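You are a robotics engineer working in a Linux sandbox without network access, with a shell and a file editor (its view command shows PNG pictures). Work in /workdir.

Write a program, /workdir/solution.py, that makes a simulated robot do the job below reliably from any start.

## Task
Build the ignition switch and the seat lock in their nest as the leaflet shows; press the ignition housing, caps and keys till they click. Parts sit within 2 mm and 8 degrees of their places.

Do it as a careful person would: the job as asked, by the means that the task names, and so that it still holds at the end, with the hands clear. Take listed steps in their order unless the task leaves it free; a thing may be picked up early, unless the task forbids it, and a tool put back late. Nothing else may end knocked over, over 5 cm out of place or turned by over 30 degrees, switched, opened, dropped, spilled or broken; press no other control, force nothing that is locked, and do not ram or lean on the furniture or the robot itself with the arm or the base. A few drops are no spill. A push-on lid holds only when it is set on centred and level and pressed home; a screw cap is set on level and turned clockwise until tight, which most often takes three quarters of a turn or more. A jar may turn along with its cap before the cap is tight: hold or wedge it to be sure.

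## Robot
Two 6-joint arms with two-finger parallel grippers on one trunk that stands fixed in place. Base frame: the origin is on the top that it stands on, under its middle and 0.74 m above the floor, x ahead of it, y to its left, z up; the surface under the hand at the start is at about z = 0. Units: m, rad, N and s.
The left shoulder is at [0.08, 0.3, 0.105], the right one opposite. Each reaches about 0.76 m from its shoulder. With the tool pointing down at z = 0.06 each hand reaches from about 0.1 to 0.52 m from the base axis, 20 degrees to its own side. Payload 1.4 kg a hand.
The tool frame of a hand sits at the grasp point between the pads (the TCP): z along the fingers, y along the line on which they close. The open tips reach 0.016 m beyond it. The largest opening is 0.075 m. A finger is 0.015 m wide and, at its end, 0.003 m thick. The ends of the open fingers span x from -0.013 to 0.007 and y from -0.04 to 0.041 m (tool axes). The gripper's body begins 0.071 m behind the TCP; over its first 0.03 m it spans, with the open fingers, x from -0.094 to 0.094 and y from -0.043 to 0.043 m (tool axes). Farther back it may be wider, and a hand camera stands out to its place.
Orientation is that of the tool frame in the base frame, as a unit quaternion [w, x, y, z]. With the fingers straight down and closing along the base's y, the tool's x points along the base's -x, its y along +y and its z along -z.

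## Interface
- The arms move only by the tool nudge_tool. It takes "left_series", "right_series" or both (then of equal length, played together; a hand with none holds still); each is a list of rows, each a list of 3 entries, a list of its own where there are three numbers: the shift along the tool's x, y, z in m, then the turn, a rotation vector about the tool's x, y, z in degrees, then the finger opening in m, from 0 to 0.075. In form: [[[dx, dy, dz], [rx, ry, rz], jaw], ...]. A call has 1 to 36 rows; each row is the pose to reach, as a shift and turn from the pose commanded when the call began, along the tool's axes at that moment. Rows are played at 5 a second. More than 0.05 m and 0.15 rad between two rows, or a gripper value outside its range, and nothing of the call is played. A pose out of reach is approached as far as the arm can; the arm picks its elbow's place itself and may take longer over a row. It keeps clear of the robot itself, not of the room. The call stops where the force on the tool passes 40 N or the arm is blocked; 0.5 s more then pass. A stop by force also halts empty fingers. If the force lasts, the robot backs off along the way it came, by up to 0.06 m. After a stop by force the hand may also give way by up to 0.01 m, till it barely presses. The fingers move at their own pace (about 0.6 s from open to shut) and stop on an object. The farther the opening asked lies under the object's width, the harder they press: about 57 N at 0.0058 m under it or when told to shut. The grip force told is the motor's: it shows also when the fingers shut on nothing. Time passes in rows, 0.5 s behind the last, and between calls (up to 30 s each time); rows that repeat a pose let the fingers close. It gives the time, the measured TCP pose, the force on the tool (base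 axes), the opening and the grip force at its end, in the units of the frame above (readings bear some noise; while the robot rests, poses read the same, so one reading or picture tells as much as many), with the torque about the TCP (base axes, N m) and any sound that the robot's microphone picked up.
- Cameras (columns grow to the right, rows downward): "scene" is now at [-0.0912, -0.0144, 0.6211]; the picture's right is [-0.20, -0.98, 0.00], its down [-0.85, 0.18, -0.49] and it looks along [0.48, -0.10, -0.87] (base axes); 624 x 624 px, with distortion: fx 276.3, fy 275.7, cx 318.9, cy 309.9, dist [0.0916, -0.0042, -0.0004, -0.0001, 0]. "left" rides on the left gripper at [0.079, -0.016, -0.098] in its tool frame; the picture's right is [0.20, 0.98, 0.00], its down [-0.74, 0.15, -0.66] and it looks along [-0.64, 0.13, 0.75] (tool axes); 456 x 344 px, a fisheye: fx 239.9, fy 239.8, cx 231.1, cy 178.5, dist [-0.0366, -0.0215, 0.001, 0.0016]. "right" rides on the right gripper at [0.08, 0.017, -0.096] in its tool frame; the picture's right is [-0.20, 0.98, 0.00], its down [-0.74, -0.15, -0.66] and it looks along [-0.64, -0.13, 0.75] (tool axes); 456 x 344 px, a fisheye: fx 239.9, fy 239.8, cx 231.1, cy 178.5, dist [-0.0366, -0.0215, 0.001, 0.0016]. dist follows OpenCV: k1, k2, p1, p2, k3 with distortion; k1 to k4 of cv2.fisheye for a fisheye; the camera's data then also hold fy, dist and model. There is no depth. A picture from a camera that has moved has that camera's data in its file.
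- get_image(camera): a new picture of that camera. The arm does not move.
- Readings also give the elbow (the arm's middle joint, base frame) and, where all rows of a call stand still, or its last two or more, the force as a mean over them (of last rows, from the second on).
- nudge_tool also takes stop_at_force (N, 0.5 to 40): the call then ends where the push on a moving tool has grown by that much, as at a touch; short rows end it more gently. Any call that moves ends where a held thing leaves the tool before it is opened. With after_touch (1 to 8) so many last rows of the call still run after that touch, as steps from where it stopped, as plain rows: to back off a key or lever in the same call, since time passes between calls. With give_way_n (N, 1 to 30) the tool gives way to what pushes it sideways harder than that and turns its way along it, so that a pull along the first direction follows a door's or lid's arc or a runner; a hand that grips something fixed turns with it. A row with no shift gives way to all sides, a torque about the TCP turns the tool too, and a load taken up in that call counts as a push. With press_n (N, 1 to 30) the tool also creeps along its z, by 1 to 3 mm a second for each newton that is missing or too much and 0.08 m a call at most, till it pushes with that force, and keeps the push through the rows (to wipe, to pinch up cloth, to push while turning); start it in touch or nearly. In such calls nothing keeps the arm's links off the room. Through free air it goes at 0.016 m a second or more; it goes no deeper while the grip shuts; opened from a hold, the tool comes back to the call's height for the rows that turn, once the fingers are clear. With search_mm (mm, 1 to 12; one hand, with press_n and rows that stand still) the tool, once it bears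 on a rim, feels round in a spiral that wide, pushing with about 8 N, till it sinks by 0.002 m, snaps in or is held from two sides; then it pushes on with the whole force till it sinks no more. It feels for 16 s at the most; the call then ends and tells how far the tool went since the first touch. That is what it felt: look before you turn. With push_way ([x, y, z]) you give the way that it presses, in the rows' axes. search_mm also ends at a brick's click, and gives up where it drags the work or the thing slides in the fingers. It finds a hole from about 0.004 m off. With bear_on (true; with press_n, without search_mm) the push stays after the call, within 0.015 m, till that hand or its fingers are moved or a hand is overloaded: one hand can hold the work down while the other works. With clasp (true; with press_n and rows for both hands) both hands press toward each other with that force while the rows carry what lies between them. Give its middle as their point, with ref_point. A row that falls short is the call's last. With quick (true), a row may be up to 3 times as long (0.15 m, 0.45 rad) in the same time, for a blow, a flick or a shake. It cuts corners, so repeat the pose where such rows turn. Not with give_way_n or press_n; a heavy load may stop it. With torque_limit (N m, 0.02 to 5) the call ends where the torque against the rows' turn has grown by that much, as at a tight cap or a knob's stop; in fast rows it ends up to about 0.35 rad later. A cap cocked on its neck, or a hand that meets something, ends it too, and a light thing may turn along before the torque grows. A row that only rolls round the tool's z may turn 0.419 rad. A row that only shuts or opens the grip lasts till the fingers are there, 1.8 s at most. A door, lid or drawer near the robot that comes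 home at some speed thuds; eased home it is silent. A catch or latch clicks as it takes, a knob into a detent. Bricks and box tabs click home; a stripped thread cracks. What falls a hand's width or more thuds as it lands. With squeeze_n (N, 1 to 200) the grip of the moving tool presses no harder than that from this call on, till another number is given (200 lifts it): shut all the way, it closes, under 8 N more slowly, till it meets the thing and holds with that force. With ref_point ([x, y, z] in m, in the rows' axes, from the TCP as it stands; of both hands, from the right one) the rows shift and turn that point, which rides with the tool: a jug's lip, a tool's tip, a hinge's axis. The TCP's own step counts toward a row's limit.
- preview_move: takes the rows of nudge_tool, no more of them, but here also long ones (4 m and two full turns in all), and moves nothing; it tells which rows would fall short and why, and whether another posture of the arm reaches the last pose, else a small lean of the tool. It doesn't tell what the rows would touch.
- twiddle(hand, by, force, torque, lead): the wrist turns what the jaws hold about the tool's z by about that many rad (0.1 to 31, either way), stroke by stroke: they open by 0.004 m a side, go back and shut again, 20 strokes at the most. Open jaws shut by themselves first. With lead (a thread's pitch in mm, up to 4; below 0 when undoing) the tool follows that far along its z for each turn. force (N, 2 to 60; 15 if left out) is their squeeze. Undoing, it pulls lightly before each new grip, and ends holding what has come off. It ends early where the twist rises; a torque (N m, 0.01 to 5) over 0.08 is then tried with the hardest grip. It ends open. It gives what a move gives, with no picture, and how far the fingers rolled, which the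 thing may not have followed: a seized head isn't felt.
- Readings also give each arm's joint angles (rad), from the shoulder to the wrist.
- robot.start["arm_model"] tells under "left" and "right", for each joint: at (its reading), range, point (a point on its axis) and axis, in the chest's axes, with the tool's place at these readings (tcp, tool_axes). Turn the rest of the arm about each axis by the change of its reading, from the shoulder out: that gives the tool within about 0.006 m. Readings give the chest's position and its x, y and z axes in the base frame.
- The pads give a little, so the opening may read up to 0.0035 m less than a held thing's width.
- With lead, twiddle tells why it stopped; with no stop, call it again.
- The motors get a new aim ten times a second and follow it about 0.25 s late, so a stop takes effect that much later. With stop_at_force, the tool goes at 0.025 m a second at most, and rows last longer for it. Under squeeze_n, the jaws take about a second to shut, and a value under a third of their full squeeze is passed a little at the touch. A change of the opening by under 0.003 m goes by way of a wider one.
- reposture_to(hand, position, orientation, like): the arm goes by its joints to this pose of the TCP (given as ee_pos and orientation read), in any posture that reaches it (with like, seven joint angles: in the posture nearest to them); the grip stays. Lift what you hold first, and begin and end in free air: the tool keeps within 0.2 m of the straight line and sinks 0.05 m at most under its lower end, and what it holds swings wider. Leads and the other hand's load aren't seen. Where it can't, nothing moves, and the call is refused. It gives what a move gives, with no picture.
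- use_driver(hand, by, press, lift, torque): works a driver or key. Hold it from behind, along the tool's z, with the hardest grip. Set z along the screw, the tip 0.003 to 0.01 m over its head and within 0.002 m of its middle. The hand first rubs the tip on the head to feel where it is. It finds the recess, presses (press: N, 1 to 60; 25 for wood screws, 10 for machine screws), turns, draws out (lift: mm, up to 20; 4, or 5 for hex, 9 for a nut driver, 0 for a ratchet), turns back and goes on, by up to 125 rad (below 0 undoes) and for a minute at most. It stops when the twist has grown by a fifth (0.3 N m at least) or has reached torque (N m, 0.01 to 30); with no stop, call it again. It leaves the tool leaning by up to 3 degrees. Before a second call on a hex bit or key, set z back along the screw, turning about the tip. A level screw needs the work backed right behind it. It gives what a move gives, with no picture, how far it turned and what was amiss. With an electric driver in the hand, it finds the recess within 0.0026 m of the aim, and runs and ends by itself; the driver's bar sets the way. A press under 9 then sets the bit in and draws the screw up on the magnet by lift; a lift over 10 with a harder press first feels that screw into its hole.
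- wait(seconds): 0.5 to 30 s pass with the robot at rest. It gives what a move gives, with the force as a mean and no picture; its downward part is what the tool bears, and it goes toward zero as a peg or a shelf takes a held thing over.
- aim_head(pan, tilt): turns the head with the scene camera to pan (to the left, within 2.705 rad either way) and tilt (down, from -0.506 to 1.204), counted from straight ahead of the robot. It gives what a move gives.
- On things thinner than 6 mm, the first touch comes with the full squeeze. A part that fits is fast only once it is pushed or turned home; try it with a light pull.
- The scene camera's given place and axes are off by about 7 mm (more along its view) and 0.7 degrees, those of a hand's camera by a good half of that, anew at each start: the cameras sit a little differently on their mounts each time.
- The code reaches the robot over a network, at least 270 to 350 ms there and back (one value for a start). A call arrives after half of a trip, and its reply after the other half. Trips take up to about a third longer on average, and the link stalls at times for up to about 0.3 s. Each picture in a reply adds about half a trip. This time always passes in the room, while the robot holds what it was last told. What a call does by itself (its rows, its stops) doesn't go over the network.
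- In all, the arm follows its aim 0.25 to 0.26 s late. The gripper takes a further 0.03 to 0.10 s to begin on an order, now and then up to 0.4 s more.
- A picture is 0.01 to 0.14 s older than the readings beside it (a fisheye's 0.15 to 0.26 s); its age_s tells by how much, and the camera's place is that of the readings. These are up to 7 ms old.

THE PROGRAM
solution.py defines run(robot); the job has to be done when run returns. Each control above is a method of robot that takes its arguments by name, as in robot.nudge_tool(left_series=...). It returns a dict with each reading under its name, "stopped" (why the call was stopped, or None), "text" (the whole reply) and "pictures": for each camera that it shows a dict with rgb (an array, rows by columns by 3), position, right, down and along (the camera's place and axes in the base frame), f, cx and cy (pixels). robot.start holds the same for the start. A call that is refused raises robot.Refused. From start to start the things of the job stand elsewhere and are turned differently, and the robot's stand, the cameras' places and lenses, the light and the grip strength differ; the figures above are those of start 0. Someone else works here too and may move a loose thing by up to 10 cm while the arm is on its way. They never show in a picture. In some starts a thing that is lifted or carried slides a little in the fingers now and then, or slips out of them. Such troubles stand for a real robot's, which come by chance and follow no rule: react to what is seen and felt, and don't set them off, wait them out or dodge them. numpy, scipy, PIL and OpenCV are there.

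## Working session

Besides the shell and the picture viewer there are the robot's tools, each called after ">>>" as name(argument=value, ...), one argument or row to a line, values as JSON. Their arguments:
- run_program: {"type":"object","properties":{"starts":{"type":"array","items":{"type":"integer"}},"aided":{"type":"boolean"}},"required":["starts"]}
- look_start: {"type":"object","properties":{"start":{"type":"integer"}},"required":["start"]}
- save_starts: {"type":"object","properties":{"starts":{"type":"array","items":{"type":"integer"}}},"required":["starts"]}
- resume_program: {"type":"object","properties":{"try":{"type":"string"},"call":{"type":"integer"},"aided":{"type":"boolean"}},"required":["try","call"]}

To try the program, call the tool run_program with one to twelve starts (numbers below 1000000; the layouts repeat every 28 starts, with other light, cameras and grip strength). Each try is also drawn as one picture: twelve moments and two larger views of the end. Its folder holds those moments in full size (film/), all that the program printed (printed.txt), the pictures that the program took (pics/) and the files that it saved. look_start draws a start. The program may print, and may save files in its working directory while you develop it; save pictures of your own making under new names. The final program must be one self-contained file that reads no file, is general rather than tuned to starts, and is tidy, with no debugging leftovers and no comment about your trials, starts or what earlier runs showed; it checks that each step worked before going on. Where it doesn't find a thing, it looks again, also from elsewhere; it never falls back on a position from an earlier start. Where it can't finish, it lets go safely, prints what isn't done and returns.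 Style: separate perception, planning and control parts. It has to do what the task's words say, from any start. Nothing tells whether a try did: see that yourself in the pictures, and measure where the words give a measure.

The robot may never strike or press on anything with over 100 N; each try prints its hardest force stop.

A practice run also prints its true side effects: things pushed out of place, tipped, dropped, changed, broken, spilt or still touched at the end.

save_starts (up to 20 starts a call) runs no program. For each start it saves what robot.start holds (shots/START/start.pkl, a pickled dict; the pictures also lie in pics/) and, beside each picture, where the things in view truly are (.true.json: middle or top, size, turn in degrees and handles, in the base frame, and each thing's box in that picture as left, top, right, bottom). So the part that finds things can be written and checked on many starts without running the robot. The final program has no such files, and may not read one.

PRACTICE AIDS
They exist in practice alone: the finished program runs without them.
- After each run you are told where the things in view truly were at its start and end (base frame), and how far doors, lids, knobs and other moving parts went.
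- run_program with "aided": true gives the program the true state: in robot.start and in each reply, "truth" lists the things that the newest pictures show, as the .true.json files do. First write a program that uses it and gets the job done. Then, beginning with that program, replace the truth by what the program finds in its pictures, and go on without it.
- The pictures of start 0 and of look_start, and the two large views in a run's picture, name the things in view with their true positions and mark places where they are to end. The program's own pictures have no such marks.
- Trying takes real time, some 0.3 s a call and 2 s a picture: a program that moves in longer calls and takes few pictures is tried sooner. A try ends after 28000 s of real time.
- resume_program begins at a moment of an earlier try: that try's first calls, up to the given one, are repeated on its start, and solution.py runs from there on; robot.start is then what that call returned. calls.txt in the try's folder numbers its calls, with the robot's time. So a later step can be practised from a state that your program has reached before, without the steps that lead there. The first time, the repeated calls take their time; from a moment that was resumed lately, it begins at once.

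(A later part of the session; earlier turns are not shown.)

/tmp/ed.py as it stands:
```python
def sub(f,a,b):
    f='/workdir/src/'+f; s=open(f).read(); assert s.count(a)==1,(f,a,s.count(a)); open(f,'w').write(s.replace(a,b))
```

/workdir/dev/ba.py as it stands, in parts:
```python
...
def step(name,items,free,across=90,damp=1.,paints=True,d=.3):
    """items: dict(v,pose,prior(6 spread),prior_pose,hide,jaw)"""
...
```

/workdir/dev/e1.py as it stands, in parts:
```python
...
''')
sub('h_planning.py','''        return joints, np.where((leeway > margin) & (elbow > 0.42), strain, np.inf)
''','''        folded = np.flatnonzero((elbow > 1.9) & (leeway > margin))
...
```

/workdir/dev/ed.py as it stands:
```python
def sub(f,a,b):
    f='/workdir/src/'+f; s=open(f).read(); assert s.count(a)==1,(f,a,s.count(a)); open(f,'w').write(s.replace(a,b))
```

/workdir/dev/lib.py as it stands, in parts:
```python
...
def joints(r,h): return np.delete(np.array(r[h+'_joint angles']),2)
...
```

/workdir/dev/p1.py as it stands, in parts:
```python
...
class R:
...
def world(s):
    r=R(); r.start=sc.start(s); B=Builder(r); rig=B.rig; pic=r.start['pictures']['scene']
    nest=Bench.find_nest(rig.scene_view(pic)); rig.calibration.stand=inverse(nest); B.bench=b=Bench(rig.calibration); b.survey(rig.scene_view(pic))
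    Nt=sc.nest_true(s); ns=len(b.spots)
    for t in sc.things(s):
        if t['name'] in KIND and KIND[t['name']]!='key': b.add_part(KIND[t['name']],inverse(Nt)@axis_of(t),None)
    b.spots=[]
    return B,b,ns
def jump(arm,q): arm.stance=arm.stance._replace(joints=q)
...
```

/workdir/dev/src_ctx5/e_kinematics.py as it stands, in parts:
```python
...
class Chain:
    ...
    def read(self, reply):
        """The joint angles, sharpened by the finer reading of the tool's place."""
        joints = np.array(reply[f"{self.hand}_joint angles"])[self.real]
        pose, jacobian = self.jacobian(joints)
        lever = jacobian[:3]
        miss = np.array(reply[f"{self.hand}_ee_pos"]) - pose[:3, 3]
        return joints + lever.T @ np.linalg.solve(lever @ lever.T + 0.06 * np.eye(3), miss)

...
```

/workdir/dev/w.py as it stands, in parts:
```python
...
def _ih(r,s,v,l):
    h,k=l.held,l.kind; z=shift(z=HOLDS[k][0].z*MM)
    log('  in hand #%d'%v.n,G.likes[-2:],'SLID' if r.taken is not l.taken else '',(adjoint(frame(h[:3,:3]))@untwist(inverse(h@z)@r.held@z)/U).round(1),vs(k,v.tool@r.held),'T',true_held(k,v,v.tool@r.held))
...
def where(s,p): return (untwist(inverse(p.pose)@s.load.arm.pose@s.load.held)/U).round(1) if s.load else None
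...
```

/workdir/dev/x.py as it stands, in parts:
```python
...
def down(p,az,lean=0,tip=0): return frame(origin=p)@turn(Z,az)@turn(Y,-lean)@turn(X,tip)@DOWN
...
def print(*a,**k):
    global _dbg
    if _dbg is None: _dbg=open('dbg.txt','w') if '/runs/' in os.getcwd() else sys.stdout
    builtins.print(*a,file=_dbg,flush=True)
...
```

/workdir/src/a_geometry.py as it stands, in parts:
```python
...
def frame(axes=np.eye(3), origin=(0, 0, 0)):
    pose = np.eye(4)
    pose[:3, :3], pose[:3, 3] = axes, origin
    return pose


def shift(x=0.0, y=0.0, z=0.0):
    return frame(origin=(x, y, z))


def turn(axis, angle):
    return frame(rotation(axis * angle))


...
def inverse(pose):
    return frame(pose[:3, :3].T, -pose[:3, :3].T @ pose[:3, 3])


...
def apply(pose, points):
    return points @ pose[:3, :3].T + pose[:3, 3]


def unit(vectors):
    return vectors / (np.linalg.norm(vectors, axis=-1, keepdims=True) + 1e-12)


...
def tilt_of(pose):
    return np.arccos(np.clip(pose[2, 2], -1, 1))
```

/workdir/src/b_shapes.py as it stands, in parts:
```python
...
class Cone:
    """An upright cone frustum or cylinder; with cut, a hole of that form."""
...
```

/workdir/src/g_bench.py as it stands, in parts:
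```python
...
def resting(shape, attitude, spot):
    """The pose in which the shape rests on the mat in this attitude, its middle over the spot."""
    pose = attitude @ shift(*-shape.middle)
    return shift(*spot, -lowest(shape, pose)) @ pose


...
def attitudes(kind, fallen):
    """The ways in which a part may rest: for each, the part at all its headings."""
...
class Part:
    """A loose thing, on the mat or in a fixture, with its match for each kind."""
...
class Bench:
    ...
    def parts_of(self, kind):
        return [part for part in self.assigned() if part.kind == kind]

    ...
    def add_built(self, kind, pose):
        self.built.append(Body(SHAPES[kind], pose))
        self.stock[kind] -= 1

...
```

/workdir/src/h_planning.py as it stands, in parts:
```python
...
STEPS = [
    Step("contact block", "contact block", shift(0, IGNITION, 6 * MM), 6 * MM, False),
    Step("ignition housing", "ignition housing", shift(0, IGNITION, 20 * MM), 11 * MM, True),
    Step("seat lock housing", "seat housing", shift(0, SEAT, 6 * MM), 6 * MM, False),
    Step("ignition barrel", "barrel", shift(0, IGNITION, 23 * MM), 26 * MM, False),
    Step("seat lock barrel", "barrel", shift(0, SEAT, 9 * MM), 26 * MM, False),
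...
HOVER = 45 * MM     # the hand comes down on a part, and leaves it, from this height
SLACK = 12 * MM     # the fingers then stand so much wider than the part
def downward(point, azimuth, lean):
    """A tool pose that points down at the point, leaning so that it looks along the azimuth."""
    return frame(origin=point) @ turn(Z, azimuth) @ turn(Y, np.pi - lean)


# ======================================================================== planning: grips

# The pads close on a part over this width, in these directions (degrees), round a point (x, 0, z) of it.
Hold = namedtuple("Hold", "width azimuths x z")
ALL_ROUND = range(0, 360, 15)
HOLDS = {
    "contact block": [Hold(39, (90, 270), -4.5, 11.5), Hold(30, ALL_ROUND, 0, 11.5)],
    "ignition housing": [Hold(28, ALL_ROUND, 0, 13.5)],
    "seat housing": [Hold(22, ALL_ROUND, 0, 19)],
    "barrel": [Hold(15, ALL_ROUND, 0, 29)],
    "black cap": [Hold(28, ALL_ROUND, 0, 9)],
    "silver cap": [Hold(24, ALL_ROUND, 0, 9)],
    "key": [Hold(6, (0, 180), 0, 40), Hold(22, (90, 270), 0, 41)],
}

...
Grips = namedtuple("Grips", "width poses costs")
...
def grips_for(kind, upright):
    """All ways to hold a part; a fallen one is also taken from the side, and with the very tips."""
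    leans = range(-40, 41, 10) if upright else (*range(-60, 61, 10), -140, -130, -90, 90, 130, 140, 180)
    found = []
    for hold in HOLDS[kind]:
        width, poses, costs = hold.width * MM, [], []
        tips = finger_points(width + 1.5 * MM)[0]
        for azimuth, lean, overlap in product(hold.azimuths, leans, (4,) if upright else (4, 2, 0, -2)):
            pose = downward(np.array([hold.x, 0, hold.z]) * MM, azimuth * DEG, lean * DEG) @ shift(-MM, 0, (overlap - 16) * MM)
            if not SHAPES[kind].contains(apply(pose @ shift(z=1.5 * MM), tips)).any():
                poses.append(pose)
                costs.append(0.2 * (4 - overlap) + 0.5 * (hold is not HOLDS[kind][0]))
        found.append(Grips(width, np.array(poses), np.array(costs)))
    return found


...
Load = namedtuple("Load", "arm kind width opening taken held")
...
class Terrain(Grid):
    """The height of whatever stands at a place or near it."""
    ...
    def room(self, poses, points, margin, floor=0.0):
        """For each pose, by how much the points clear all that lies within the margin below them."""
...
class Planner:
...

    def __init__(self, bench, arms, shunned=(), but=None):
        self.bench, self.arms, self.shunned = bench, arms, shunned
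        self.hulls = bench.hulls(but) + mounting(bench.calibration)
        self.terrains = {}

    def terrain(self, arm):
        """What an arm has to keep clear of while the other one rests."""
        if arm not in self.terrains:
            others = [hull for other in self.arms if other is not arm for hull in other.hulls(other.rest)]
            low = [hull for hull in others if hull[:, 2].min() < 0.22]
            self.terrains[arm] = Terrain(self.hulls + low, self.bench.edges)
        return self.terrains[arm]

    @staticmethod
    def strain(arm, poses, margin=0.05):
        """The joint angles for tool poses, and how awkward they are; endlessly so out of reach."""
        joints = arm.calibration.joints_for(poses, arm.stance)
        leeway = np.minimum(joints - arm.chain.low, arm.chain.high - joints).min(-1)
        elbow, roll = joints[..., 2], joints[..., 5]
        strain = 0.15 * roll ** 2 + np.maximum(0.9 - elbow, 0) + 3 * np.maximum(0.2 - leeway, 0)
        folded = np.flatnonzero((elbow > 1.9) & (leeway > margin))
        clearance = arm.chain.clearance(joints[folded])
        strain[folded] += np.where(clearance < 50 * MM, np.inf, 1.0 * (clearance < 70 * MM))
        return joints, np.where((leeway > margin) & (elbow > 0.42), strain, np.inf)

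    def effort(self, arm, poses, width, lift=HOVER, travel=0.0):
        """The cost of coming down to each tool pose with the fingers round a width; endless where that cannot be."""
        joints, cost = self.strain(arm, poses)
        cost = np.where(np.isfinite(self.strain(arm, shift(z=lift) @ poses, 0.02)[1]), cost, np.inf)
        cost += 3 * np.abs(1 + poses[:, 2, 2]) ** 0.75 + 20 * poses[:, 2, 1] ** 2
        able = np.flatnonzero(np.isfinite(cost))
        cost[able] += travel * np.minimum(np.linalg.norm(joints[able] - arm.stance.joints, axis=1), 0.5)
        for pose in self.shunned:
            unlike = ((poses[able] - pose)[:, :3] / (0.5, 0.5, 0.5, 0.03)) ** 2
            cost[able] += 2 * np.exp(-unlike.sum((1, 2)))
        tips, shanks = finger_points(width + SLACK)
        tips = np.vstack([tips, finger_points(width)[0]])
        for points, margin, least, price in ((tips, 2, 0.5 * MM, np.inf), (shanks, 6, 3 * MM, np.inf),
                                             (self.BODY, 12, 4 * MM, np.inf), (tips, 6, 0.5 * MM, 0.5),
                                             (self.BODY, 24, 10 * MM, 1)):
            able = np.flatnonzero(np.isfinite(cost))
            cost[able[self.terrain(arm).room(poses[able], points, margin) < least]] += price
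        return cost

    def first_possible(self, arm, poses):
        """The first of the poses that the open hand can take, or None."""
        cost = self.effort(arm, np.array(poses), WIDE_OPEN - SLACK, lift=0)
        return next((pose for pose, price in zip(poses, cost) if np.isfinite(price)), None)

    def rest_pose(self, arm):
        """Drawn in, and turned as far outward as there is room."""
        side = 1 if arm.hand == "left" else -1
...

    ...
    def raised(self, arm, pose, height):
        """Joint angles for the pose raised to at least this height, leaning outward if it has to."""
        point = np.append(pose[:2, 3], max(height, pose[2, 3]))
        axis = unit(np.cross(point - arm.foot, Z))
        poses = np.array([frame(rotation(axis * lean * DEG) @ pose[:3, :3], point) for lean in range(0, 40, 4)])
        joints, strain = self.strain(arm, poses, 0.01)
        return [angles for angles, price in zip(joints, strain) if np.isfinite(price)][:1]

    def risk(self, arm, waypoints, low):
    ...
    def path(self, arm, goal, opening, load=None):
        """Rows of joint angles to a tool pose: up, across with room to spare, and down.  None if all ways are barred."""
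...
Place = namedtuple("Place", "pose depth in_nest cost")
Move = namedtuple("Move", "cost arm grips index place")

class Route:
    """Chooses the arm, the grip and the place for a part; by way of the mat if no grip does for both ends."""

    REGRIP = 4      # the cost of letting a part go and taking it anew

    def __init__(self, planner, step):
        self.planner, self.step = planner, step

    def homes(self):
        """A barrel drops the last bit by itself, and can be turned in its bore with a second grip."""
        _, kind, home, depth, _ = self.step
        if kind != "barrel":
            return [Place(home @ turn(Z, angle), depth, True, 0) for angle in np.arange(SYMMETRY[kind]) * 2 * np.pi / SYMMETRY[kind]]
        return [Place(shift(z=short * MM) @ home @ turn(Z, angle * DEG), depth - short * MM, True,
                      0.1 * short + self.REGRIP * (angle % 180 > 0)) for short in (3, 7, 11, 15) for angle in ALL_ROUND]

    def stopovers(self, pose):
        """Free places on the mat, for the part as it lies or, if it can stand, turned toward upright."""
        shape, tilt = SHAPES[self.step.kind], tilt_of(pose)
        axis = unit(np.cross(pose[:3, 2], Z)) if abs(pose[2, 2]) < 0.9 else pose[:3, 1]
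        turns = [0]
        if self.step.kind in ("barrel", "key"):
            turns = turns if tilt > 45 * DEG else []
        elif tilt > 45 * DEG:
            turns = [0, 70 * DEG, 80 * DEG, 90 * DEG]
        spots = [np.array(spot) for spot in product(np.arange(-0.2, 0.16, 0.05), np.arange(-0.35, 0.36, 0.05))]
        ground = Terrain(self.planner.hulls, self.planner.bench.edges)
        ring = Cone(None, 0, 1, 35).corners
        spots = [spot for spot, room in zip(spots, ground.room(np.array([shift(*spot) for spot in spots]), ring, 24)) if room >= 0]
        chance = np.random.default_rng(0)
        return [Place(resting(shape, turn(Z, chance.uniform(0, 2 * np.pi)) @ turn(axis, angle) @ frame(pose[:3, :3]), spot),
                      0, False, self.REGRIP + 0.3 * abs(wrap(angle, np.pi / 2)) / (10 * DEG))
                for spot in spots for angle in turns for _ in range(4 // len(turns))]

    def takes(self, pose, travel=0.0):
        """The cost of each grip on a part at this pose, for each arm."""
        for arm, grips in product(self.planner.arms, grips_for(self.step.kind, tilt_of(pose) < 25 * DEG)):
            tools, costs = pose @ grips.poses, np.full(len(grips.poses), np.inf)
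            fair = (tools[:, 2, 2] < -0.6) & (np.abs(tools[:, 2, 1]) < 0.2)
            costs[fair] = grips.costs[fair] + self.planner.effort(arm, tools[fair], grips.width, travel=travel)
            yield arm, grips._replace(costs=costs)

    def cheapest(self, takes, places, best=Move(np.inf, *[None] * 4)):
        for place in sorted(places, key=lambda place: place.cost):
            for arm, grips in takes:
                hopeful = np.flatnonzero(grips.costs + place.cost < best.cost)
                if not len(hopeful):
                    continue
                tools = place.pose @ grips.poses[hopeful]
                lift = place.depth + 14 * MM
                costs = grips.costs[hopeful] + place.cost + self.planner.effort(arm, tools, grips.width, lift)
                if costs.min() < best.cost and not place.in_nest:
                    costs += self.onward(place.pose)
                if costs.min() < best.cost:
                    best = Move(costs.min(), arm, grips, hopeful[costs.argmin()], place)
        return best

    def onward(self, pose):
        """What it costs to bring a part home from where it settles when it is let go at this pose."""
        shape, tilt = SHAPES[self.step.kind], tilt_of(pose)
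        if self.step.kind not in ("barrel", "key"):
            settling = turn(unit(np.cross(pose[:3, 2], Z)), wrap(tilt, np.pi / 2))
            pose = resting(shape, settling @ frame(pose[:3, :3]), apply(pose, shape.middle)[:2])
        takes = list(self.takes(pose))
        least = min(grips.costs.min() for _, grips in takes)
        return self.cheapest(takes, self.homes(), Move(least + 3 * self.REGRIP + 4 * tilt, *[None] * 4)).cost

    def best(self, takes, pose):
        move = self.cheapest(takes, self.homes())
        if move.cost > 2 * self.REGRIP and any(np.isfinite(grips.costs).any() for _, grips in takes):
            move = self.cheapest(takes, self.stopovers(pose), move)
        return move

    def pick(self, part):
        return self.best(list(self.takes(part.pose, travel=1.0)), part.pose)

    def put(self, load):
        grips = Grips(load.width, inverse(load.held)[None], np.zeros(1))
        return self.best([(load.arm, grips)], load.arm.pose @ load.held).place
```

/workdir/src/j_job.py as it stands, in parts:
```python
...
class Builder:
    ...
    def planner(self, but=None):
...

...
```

```bash
cd /workdir/dev; cat > /tmp/e3.py <<'EOF'
from ed import sub
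s=open('../src/h_planning.py').read()
i=s.index('class Route:')
s=s[:i]+'''class Route:
    """Chooses the arm, the grip and the place for a part; by way of the mat if no grip does for both ends."""

    REGRIP = 4              # the cost of letting a part go and taking it anew
    LEANS = (42, 48)        # how far the hand may lean, in degrees, as it sets a part down on the mat
    NONE = Move(np.inf, None, None, None, None)

    def __init__(self, planner, step):
        self.planner, self.step, self.shape = planner, step, SHAPES[step.kind]

    def takes(self, pose, travel=0.0):
        """For each arm, the grips on a part at this pose with their costs."""
        takes = []
        for arm, grips in product(self.planner.arms, grips_for(self.step.kind, tilt_of(pose) < 8 * DEG)):
            tools, costs = pose @ grips.poses, np.full(len(grips.poses), np.inf)
            fair = (tools[:, 2, 2] < -0.6) & (np.abs(tools[:, 2, 1]) < 0.2)
            costs[fair] = grips.costs[fair] + self.planner.effort(arm, tools[fair], grips.width, travel=travel)
            takes.append((arm, grips._replace(costs=costs)))
        return takes

    # ---- straight home

    def homes(self):
        """A barrel drops the last bit by itself, and can be turned in its bore with a second grip."""
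        _, kind, home, depth, _ = self.step
        if kind != "barrel":
            return [Place(home @ turn(Z, angle * DEG), depth, True, 0) for angle in range(0, 360, 360 // SYMMETRY[kind])]
        return [Place(shift(z=short * MM) @ home @ turn(Z, angle * DEG), depth - short * MM, True,
                      0.1 * short + self.REGRIP * (angle % 180 > 0)) for short in (3, 7, 11, 15) for angle in ALL_ROUND]

    def direct(self, takes, best=NONE):
        """The cheapest move home, unless there is a better move already."""
        for place, (arm, grips) in product(sorted(self.homes(), key=lambda place: place.cost), takes):
            hopeful = np.flatnonzero(grips.costs + place.cost < best.cost)
            if len(hopeful):
                tools = place.pose @ grips.poses[hopeful]
                costs = grips.costs[hopeful] + place.cost + low_camera(tools)
                costs += self.planner.effort(arm, tools, grips.width, place.depth + 14 * MM)
                if costs.min() < best.cost:
                    best = Move(costs.min(), arm, grips, hopeful[costs.argmin()], place)
        return best

    # ---- by way of the mat

    def quarters(self, grips):
        """For each grip: by how many quarter turns from upright it can at best set the part down."""
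        sides = np.abs(lean_of(grips.poses))
        return np.ones(len(sides)) if self.step.kind == "key" else np.digitize(sides, (75 * DEG, 155 * DEG))

    def detours(self, grips):
        """For each grip, a cautious guess at the cost of the whole way home by way of the mat."""
        return grips.costs + 3 * self.REGRIP * (1 + self.quarters(grips))

    def onward(self, pose):
        """What it costs to bring a part home from this pose."""
        takes = self.takes(pose)
        return self.direct(takes, self.NONE._replace(cost=min(self.detours(grips).min() for _, grips in takes))).cost

    def promising(self, takes):
        """A few grips, unlike each other, for a detour."""
        ranked = sorted(((cost, arm, grips, index) for arm, grips in takes
                         for index, cost in enumerate(self.detours(grips)) if np.isfinite(cost)), key=lambda each: each[0])
        chosen = []
        for _, arm, grips, index in ranked:
            if len(chosen) < 6 and all(np.abs(grips.poses[index] - other.poses[k]).max() > 0.5 for _, other, k in chosen):
                chosen.append((arm, grips, index))
        return chosen

    def stopovers(self, arm, grips, index, spots):
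        """A few good places for a grip on the mat, each with the pose in which the part will settle there."""
        grip, side = grips.poses[index], lean_of(grips.poses[index])
        wanted = side - np.copysign(self.quarters(grips)[index] * np.pi / 2, side)
        ways = []
        for lean, azimuth in product({np.clip(wanted, -most * DEG, most * DEG) for most in self.LEANS}, range(0, 360, 30)):
            let_go, settled = (resting(self.shape, frame((downward(X, azimuth * DEG, angle) @ inverse(grip))[:3, :3]), (0, 0))
                               for angle in (lean, wanted))
            risk = abs(wanted - lean) / (15 * DEG) + 6 * (self.step.kind == "barrel" and tilt_of(settled) < 1)
            ways += [(Place(shift(*spot) @ let_go, 0, False, self.REGRIP + risk), shift(*spot) @ settled) for spot in spots]
        costs = self.planner.effort(arm, np.array([place.pose for place, _ in ways]) @ grip, grips.width, 14 * MM)
        costs += [place.cost for place, _ in ways]
        ranked = np.argsort(costs + np.random.default_rng(0).uniform(0, 1.5, len(costs)))
        return [(ways[k][0]._replace(cost=costs[k]), ways[k][1]) for k in ranked[:6] if np.isfinite(costs[k])]

    def detour(self, takes, best=NONE):
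        """The cheapest move to the mat, unless there is a better move already."""
        spots = self.planner.free_spots()
        for arm, grips, index in self.promising(takes):
            least = 2 + 3 * self.REGRIP * self.quarters(grips)[index] * (self.step.kind != "key")
            for place, settled in self.stopovers(arm, grips, index, spots):
                cost = grips.costs[index] + place.cost
                if cost + least < best.cost and (cost := cost + self.onward(settled)) < best.cost:
                    best = Move(cost, arm, grips, index, place)
        return best

    # ---- the choice

    def best(self, takes):
        move = self.direct(takes)
        return move if move.cost < 2 * self.REGRIP else self.detour(takes, move)

    def pick(self, part):
        return self.best(self.takes(part.pose, travel=1.0))

    def put(self, load, homeward):
        takes = [(load.arm, Grips(load.width, inverse(load.held)[None], np.zeros(1)))]
        return (self.best(takes) if homeward else self.detour(takes)).place
'''
open('../src/h_planning.py','w').write(s)
sub('h_planning.py','''@ turn(Y, np.pi - lean)

''','''@ turn(Y, np.pi - lean)


def lean_of(tools):
    return np.arctan2(-tools[..., 2, 0], -tools[..., 2, 2])


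def low_camera(tools):
    """The cost of leaning so that the hand's camera looks flat along the table."""
    return 1.2 * np.maximum(-tools[:, 2, 0], 0)

''')
sub('h_planning.py','''leans = range(-40, 41, 10) if upright else (*range(-60, 61, 10), -140, -130, -90, 90, 130, 140, 180)''','''leans = range(-50, 51, 10) if upright else range(-180, 180, 10)''')
sub('h_planning.py','''    def __init__(self, bench, arms, shunned=(), but=None):
        self.bench, self.arms, self.shunned = bench, arms, shunned
''','''    CRAMPED = 6     # the cost of a posture so tight that the arm may refuse it

    def __init__(self, bench, arms, shunned=(), but=None, caution=1.0):
        self.bench, self.arms, self.shunned, self.caution = bench, arms, shunned, caution
''')
sub('h_planning.py','''    @staticmethod
    def strain(arm, poses, margin=0.05):''','''    def free_spots(self):
        """Spots on the mat with room all round."""
        spots = np.array(list(product(np.arange(-0.2, 0.16, 0.05), np.arange(-0.35, 0.36, 0.05))))
        poses, ring = np.array([shift(*spot) for spot in spots]), Cone(None, 0, 1, 35).corners
        return spots[Terrain(self.hulls, self.bench.edges).room(poses, ring, 24) >= 0]

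    def strain(self, arm, poses, margin):''')
sub('h_planning.py','''        strain[folded] += np.where(clearance < 50 * MM, np.inf, 1.0 * (clearance < 70 * MM))
''','''        strain[folded] += np.array([np.inf, 2 * self.CRAMPED, self.CRAMPED, 1, 0])[np.digitize(clearance / MM, (20, 30, 50, 70))]
''')
sub('h_planning.py','''        joints, cost = self.strain(arm, poses)
        cost = np.where(np.isfinite(self.strain(arm, shift(z=lift) @ poses, 0.02)[1]), cost, np.inf)
        cost += 3 * np.abs(1 + poses[:, 2, 2]) ** 0.75 + 20 * poses[:, 2, 1] ** 2
''','''        joints, cost = self.strain(arm, poses, 0.05 * self.caution)
        lifted = self.strain(arm, shift(z=lift) @ poses, 0.025 * self.caution)[1]
        cost = np.where(lifted < self.CRAMPED, cost, np.maximum(cost, lifted))
        cost += 3 * np.abs(1 + poses[:, 2, 2]) ** 0.75 + 20 * poses[:, 2, 1] ** 2 + low_camera(poses)
''')
sub('h_planning.py','''points, margin) < least]] += price''','''points, margin) < least - 2 * MM * (1 - self.caution)]] += price''')
sub('h_planning.py','if np.isfinite(price)), None)','if price < self.CRAMPED), None)')
sub('h_planning.py','''        return [angles for angles, price in zip(joints, strain) if np.isfinite(price)][:1]
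''','''        best = np.argmin(np.maximum(strain, self.CRAMPED - 1))
        return [joints[best]] if np.isfinite(strain[best]) else []
''')
EOF
python /tmp/e3.py
cat > p2.py <<'EOF'
# offline planner test: fallen parts at random spots; prints the chain of moves
from p1 import *
import multiprocessing as mp
def one(s):
    B,b,ns=world(s); rng=np.random.default_rng(s); lines=[]
    for a in B.rig.arms:
        P=B.planner(); p=P.rest_pose(a); path=P.path(a,p,.075); jump(a,path[-1]); a.rest=path[-1]
    for st in STEPS:
        for p in b.parts_of(st.kind)[:1]: b.parts.remove(p)
        ways=attitudes(st.kind,True)[st.kind!='key':]
        for rep in range(2):
            t0=time.time(); spots=B.planner().free_spots(); spots=spots[(np.abs(spots[:,1])<.3)&(spots[:,0]<.12)]
            way=ways[rng.integers(len(ways))] if rep else ways[-1]
            pose=resting(SHAPES[st.kind],turn(Z,rng.uniform(0,7))@way[0],spots[rng.integers(len(spots))]+rng.uniform(-.02,.02,2)); out=['%s %s t%.0f:'%(st.name[:12],(pose[:2,3]/MM).round(),tilt_of(pose)/DEG)]
            for it in range(5):
                part=Part({st.kind:Match(1,pose)}); R=Route(B.planner(),st); m=R.pick(part)
                if m.arm is None: out.append('XXX'); break
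                g=m.grips.poses[m.index]; a=m.arm
                p1=B.planner().path(a,shift(z=HOVER)@pose@g,m.grips.width+SLACK)
                if p1: jump(a,p1[-1])
                load=Load(a,st.kind,m.grips.width,0,inverse(g),inverse(g)); p2=B.planner().path(a,shift(z=m.place.depth+.014)@m.place.pose@g,m.grips.width,load)
                out.append('%s%.0f(%.0f>%.0f)%s%s%s'%(a.hand[0],m.cost,lean_of(pose@g)/DEG,lean_of(m.place.pose@g)/DEG,'H' if m.place.in_nest else 't%.0f'%(tilt_of(m.place.pose)/DEG),'' if p1 else '!1','' if p2 else '!2')); jump(a,a.rest)
                if m.place.in_nest: break
                pose=m.place.pose; t=tilt_of(pose); q=R.quarters(m.grips)[m.index]*np.pi/2
                pose=resting(SHAPES[st.kind],turn(unit(np.cross(pose[:3,2],Z)+1e-9),t-q)@frame(pose[:3,:3]),apply(pose,SHAPES[st.kind].middle)[:2])
            lines.append(' '.join(out)+' %.0fs'%(time.time()-t0))
        b.add_built(st.kind,st.home)
    return lines
if __name__=='__main__':
    with mp.Pool(2) as P:
        for L in P.imap(one,map(int,sys.argv[1:])): print('\n'.join(' || '.join(L[i:i+2]) for i in range(0,len(L),2)))
EOF
export OMP_NUM_THREADS=1; time python p2.py 0 5
```

```text
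contact bloc [-119. -224.] t180: r22(-30>42)t108 l11(-20>42)t28 r2(-10>-10)H 5s || contact bloc [-105.  210.] t134: l21(-5>40)t90 r9(20>-42)t28 r1(-0>0)H 3s
ignition hou [-33. 313.] t180: l16(-30>42)t108 r8(40>-50)H 5s || ignition hou [-219.    9.] t180: r22(-30>42)t108 l9(-20>42)t28 l1(-0>0)H 3s
seat lock ho [-199.  139.] t180: XXX 4s || seat lock ho [-154.  258.] t45: r4(14>-30)H 1s
ignition bar [-195.   -5.] t180: r14(-30>42)t108 l5(30>-60)H 6s || ignition bar [  93. -103.] t87: r11(13>10)t90 l6(-30>60)H 5s
seat lock ba [-115.  309.] t180: l19(-30>42)t108 r10(-30>60)H 8s || seat lock ba [-136.  224.] t87: r9(-3>0)t90 r5(40>-50)H 6s
black cap [-156.  103.] t180: l12(-30>42)t108 r4(40>-50)H 6s || black cap [-152.  102.] t90: r5(30>-60)H 1s
silver cap [-145.  -17.] t180: r14(-30>42)t108 l5(40>-50)H 6s || silver cap [-167.  268.] t90: l5(-40>50)H 1s
ignition key [-80. 126.] t90: l7(-30>60)H 1s || ignition key [ 15. 132.] t90: r6(30>-60)H 1s
seat lock ke [-38. 176.] t90: r7(30>-60)H 1s || seat lock ke [ 22. 158.] t90: r12(0>0)t90 r7(30>-60)H 3s
contact bloc [-196.  189.] t180: l21(-30>42)t108 l10(-20>42)t28 r2(-10>-10)H 5s || contact bloc [-112. -123.] t90: r9(-30>42)t18 r1(0>0)H 1s
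ignition hou [-80. -94.] t180: r13(-30>42)t108 l6(-50>40)H 5s || ignition hou [ -81. -234.] t180: r14(-30>42)t108 l6(-50>40)H 2s
seat lock ho [-203.  208.] t180: XXX 3s || seat lock ho [ 80. -92.] t111: XXX 0s
ignition bar [-93. 315.] t180: l16(-30>42)t108 r7(-40>50)H 7s || ignition bar [-152.   31.] t87: l9(-17>70)H 3s
seat lock ba [-50. 197.] t180: l18(-30>42)t108 r8(40>-50)H 11s || seat lock ba [-90. 226.] t87: l6(-37>50)H 2s
black cap [-142.  198.] t180: l13(-30>42)t108 r5(30>-60)H 5s || black cap [-57. 154.] t90: l4(30>-60)H 1s
silver cap [-161.  181.] t180: l15(-30>42)t108 r6(40>-50)H 5s || silver cap [ 14. 145.] t180: l16(-30>42)t108 r7(-40>50)H 4s
ignition key [-228.  158.] t90: l7(-30>60)H 1s || ignition key [ -22. -226.] t90: r6(30>-60)H 1s
seat lock ke [-153.  114.] t90: r7(30>-60)H 1s || seat lock ke [ -37. -220.] t90: r7(30>-60)H 1s
real	1m9.739s
user	2m5.088s
sys	0m4.718s
```

```bash
cd /workdir/dev; cat > /tmp/e4.py <<'EOF'
from ed import sub
sub('h_planning.py','''    def quarters(self, grips):
        """For each grip: by how many quarter turns from upright it can at best set the part down."""
        sides = np.abs(lean_of(grips.poses))
        return np.ones(len(sides)) if self.step.kind == "key" else np.digitize(sides, (75 * DEG, 155 * DEG))

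    def detours(self, grips):
        """For each grip, a cautious guess at the cost of the whole way home by way of the mat."""
        return grips.costs + 3 * self.REGRIP * (1 + self.quarters(grips))
''','''    def setting(self, grips):
        """For grips: the fewest quarter turns from upright at which each sets the part down, and the lean for that."""
        sides = lean_of(grips)
        quarters = np.digitize(np.abs(sides), (75 * DEG, 145 * DEG) if self.step.kind != "key" else (0,))
        return quarters, sides - np.copysign(quarters * np.pi / 2, sides)

    def toppling(self, quarters, shortfall):
        """The cost of letting a part go while it is short of its attitude by an angle."""
        slender = self.step.kind == "barrel"
        return (shortfall / np.where((quarters == 1) | slender, 8 * DEG, 20 * DEG)) ** 2 + 6 * slender * (quarters != 1)

    def detours(self, grips):
        """For each grip, a cautious guess at the cost of the whole way home by way of the mat."""
        quarters, leans = self.setting(grips.poses)
        shortfall = np.maximum(np.abs(leans) - self.LEANS[0] * DEG, 0)
        return grips.costs + self.toppling(quarters, shortfall) + 3 * self.REGRIP * (1 + quarters)
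''')
sub('h_planning.py','''        grip, side = grips.poses[index], lean_of(grips.poses[index])
        wanted = side - np.copysign(self.quarters(grips)[index] * np.pi / 2, side)
        ways = []
''','''        grip, ways = grips.poses[index], []
        quarters, wanted = self.setting(grip)
''')
sub('h_planning.py','''            risk = abs(wanted - lean) / (15 * DEG) + 6 * (self.step.kind == "barrel" and tilt_of(settled) < 1)
            ways += [(Place(shift(*spot) @ let_go, 0, False, self.REGRIP + risk), shift(*spot) @ settled) for spot in spots]
''','''            cost = self.REGRIP + self.toppling(quarters, wanted - lean)
            ways += [(Place(shift(*spot) @ let_go, 0, False, cost), shift(*spot) @ settled) for spot in spots]
''')
sub('h_planning.py','''2 + 3 * self.REGRIP * self.quarters(grips)[index] * (self.step.kind != "key")''','''2 + self.REGRIP * self.setting(grips.poses[index])[0]''')
sub('h_planning.py','''# The pads close on a part over this width, in these directions (degrees), round a point (x, 0, z) of it.
Hold = namedtuple("Hold", "width azimuths x z")''','''# The pads close on a part over this width, in these directions (degrees), round a point (x, 0, z) of it.
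# Only the first z is for a part that stands.
Hold = namedtuple("Hold", "width azimuths x zs")''')
s=open('../src/h_planning.py').read(); i=s.index('HOLDS = {'); j=s.index('}',i)
s=s[:i]+'''HOLDS = {
    "contact block": [Hold(39, (90, 270), -4.5, (11.5, 5)), Hold(30, ALL_ROUND, 0, (11.5, 5))],
    "ignition housing": [Hold(28, ALL_ROUND, 0, (13.5, 17, 7))],
    "seat housing": [Hold(22, ALL_ROUND, 0, (19, 22, 4))],
    "barrel": [Hold(15, ALL_ROUND, 0, (29,))],
    "black cap": [Hold(28, ALL_ROUND, 0, (9, 5))],
    "silver cap": [Hold(24, ALL_ROUND, 0, (9, 5))],
    "key": [Hold(6, (0, 180), 0, (40,)), Hold(22, (90, 270), 0, (41,))],
'''+s[j:]
open('../src/h_planning.py','w').write(s)
sub('h_planning.py','''    leans = range(-50, 51, 10) if upright else range(-180, 180, 10)
''','''    leans, overlaps = (range(-50, 51, 10), (4,)) if upright else (range(-180, 180, 10), (4, 2, 0, -2))
''')
sub('h_planning.py','''        for azimuth, lean, overlap in product(hold.azimuths, leans, (4,) if upright else (4, 2, 0, -2)):
            pose = downward(np.array([hold.x, 0, hold.z]) * MM,''','''        for azimuth, lean, overlap, z in product(hold.azimuths, leans, overlaps, hold.zs[:1 if upright else None]):
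            pose = downward(np.array([hold.x, 0, z]) * MM,''')
sub('h_planning.py','''0.5 * (hold is not HOLDS[kind][0]))''','''0.5 * (hold is not HOLDS[kind][0]) + 0.5 * (z != hold.zs[0]))''')
EOF
python /tmp/e4.py; sed -i 's/q=R.quarters(m.grips)\[m.index\]/q=R.setting(g)[0]/' p2.py; sed -i 's/HOLDS\[k\]\[0\].z\*MM/HOLDS[k][0].zs[0]*MM/' w.py
export OMP_NUM_THREADS=1; time python p2.py 5 8 | cut -c1-200
```

```text
contact bloc [-196.  189.] t180: l22(40>-42)t98 r8(40>-42)t8 r1(-0>0)H 10s || contact bloc [-112. -123.] t90: r9(-30>42)t18 r1(0>0)H 1s
ignition hou [-80. -94.] t180: r13(-40>48)t92 l5(-50>40)H 11s || ignition hou [ -81. -234.] t180: r14(-40>42)t98 l6(-50>40)H 2s
seat lock ho [-203.  208.] t180: l16(40>-42)t98 l7(-40>50)H 14s || seat lock ho [ 80. -92.] t111: r13(-11>10)t90 l6(-40>50)H 2s
ignition bar [-93. 315.] t180: l16(-40>42)t98 r6(30>-60)H 9s || ignition bar [-152.   31.] t87: l9(-17>70)H 3s
seat lock ba [-50. 197.] t180: r17(40>-42)t98 r7(-40>50)H 17s || seat lock ba [-90. 226.] t87: l6(-37>50)H 2s
black cap [-142.  198.] t180: l14(-40>42)t98 r5(30>-60)H 7s || black cap [-57. 154.] t90: l4(30>-60)H 1s
silver cap [-161.  181.] t180: r15(40>-42)t98 r6(-40>50)H 10s || silver cap [ 14. 145.] t180: r15(-40>42)t98 l5(40>-50)H 4s
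ignition key [-228.  158.] t90: l7(-30>60)H 1s || ignition key [ -22. -226.] t90: r6(30>-60)H 1s
seat lock ke [-153.  114.] t90: r7(30>-60)H 1s || seat lock ke [ -37. -220.] t90: r7(30>-60)H 1s
contact bloc [-160. -185.] t180: l23(40>-42)t98 l10(-40>42)t8 l1(10>10)H 10s || contact bloc [-198. -156.] t180: r23(-40>42)t98 l9(-40>42)t8 l2(-10>-10)H 8s
ignition hou [-101. -210.] t180: l12(40>-48)t92 l5(-50>40)H 11s || ignition hou [-162. -187.] t180: r14(-40>42)t98 l6(40>-50)H 2s
seat lock ho [-193. -196.] t180: r16(40>-42)t98 r6(-40>50)H 13s || seat lock ho [-210. -193.] t111: r13(1>-20)t90 l5(40>-50)H 2s
ignition bar [-19. 287.] t180: l17(-40>42)t98 l7(-30>60)H 26s || ignition bar [ -80. -208.] t87: r5(27>-60)H 1s
seat lock ba [-115. -257.] t180: l17(40>-42)t98 l6(-40>50)H 24s || seat lock ba [-215. -102.] t87: l7(-37>50)H 2s
black cap [-168.  118.] t180: r14(40>-42)t98 r5(-40>50)H 11s || black cap [ -72. -160.] t90: r10(-20>42)t28 l1(-0>0)H 3s
silver cap [-158. -202.] t180: l14(40>-42)t98 l5(40>-50)H 7s || silver cap [-150.    3.] t180: r14(40>-42)t98 l5(40>-50)H 5s
ignition key [-116.  -70.] t90: r8(-40>50)H 2s || ignition key [-72. 120.] t90: l7(-30>60)H 1s
seat lock ke [-112.  270.] t90: l8(-30>60)H 1s || seat lock ke [-93. -99.] t90: r13(0>0)t90 l8(-30>60)H 3s
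real	2m16.859s
user	3m47.183s
sys	0m5.315s
```

```bash
cd /workdir/dev; grep -n 'def \|^class' ../src/e_kinematics.py; grep -n -A12 'def add_landmark\|def place\|^def mounting' ../src/e_kinematics.py | cut -c1-170
```

```text
5:def read_pose(reply, hand):
10:class Chain:
17:    def __init__(self, start, hand):
29:    def forward(self, joints):
39:    def pose(self, joints):
46:    def jacobian(self, joints):
51:    def solve(self, poses):
73:    def read(self, reply):
81:    def clearance(self, joints):
89:    def hulls(self, joints, margin):
96:    def load(self, joints):
110:class Calibration:
130:    def __init__(self, chains, mounts, stand):
141:    def errors(self, hand):
144:    def footing(self, hand):
149:    def joint_errors(self, stance, load=None):
155:    def tool(self, stance):
158:    def mount(self, hand):
161:    def place(self, view):
168:    def joints_for(self, poses, stance):
175:    def add_landmark(self, pose, spread):
184:    def landmark(self, number):
188:    def _predict(self, stance, load, landmark):
206:    def doubt(self, stance, landmark):
211:    def add_sighting(self, stance, landmark, seen, covariance):
220:    def _adjust(self):
237:def mounting(calibration, margin=0):
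161:    def place(self, view):
162-        """Gives a hand camera's view the pose that now holds for it."""
163-        view.tool = self.tool(view.stance)
164-        view.pose = view.tool @ self.mount(view.stance.hand)
165-        view.fingers = [Body(finger_shape(view.opening), view.tool)]
166-        return view
167-
168-    def joints_for(self, poses, stance):
169-        """The readings at which the tool truly has these poses, its joints' play lying as in the stance."""
170-        true = self.chains[stance.hand].solve(inverse(self.footing(stance.hand)) @ poses)
171-        if true.ndim == 1 and np.isfinite(true).all():
172-            stance = stance._replace(joints=true - self.joint_errors(stance))
173-        return true - self.joint_errors(stance)
--
175:    def add_landmark(self, pose, spread):
176-        """A thing that stands still on the table; its number."""
177-        self.landmarks.append((pose, slice(len(self.values), len(self.values) + 6)))
178-        self.values, self.expected = np.append(self.values, np.zeros(6)), np.append(self.expected, np.zeros(6))
179-        self.spread = np.append(self.spread, spread)
180-        self.covariance = np.pad(self.covariance, (0, 6))
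181-        self.covariance[-6:, -6:] = np.diag(np.square(spread))
182-        return len(self.landmarks) - 1
183-
184-    def landmark(self, number):
185-        pose, slot = self.landmarks[number]
186-        return twist_about(pose, self.values[slot])
187-
--
237:def mounting(calibration, margin=0):
238-    """Convex pieces that enclose the head's pole and the arms' feet, with a margin in millimetres."""
239-    solids = [Cone(None, 0, 35, 54 + margin), block(None, 0, 95, 38, 38)]
240-    for chain in calibration.chains.values():
241-        x, y, _ = chain.points[0] / MM
242-        solids += [block(None, 0, 12, 38 + margin, 102 + margin, x, y), Cone(None, 0, 150, 48 + margin, x=x, y=y)]
243-    pole = grown([(0, 0, 0.08), (-0.15, 0, 0.55)], (22 + 2 * margin) * MM)
244-    return [apply(calibration.stand, hull) for hull in [pole] + [solid.corners for solid in solids]]
```

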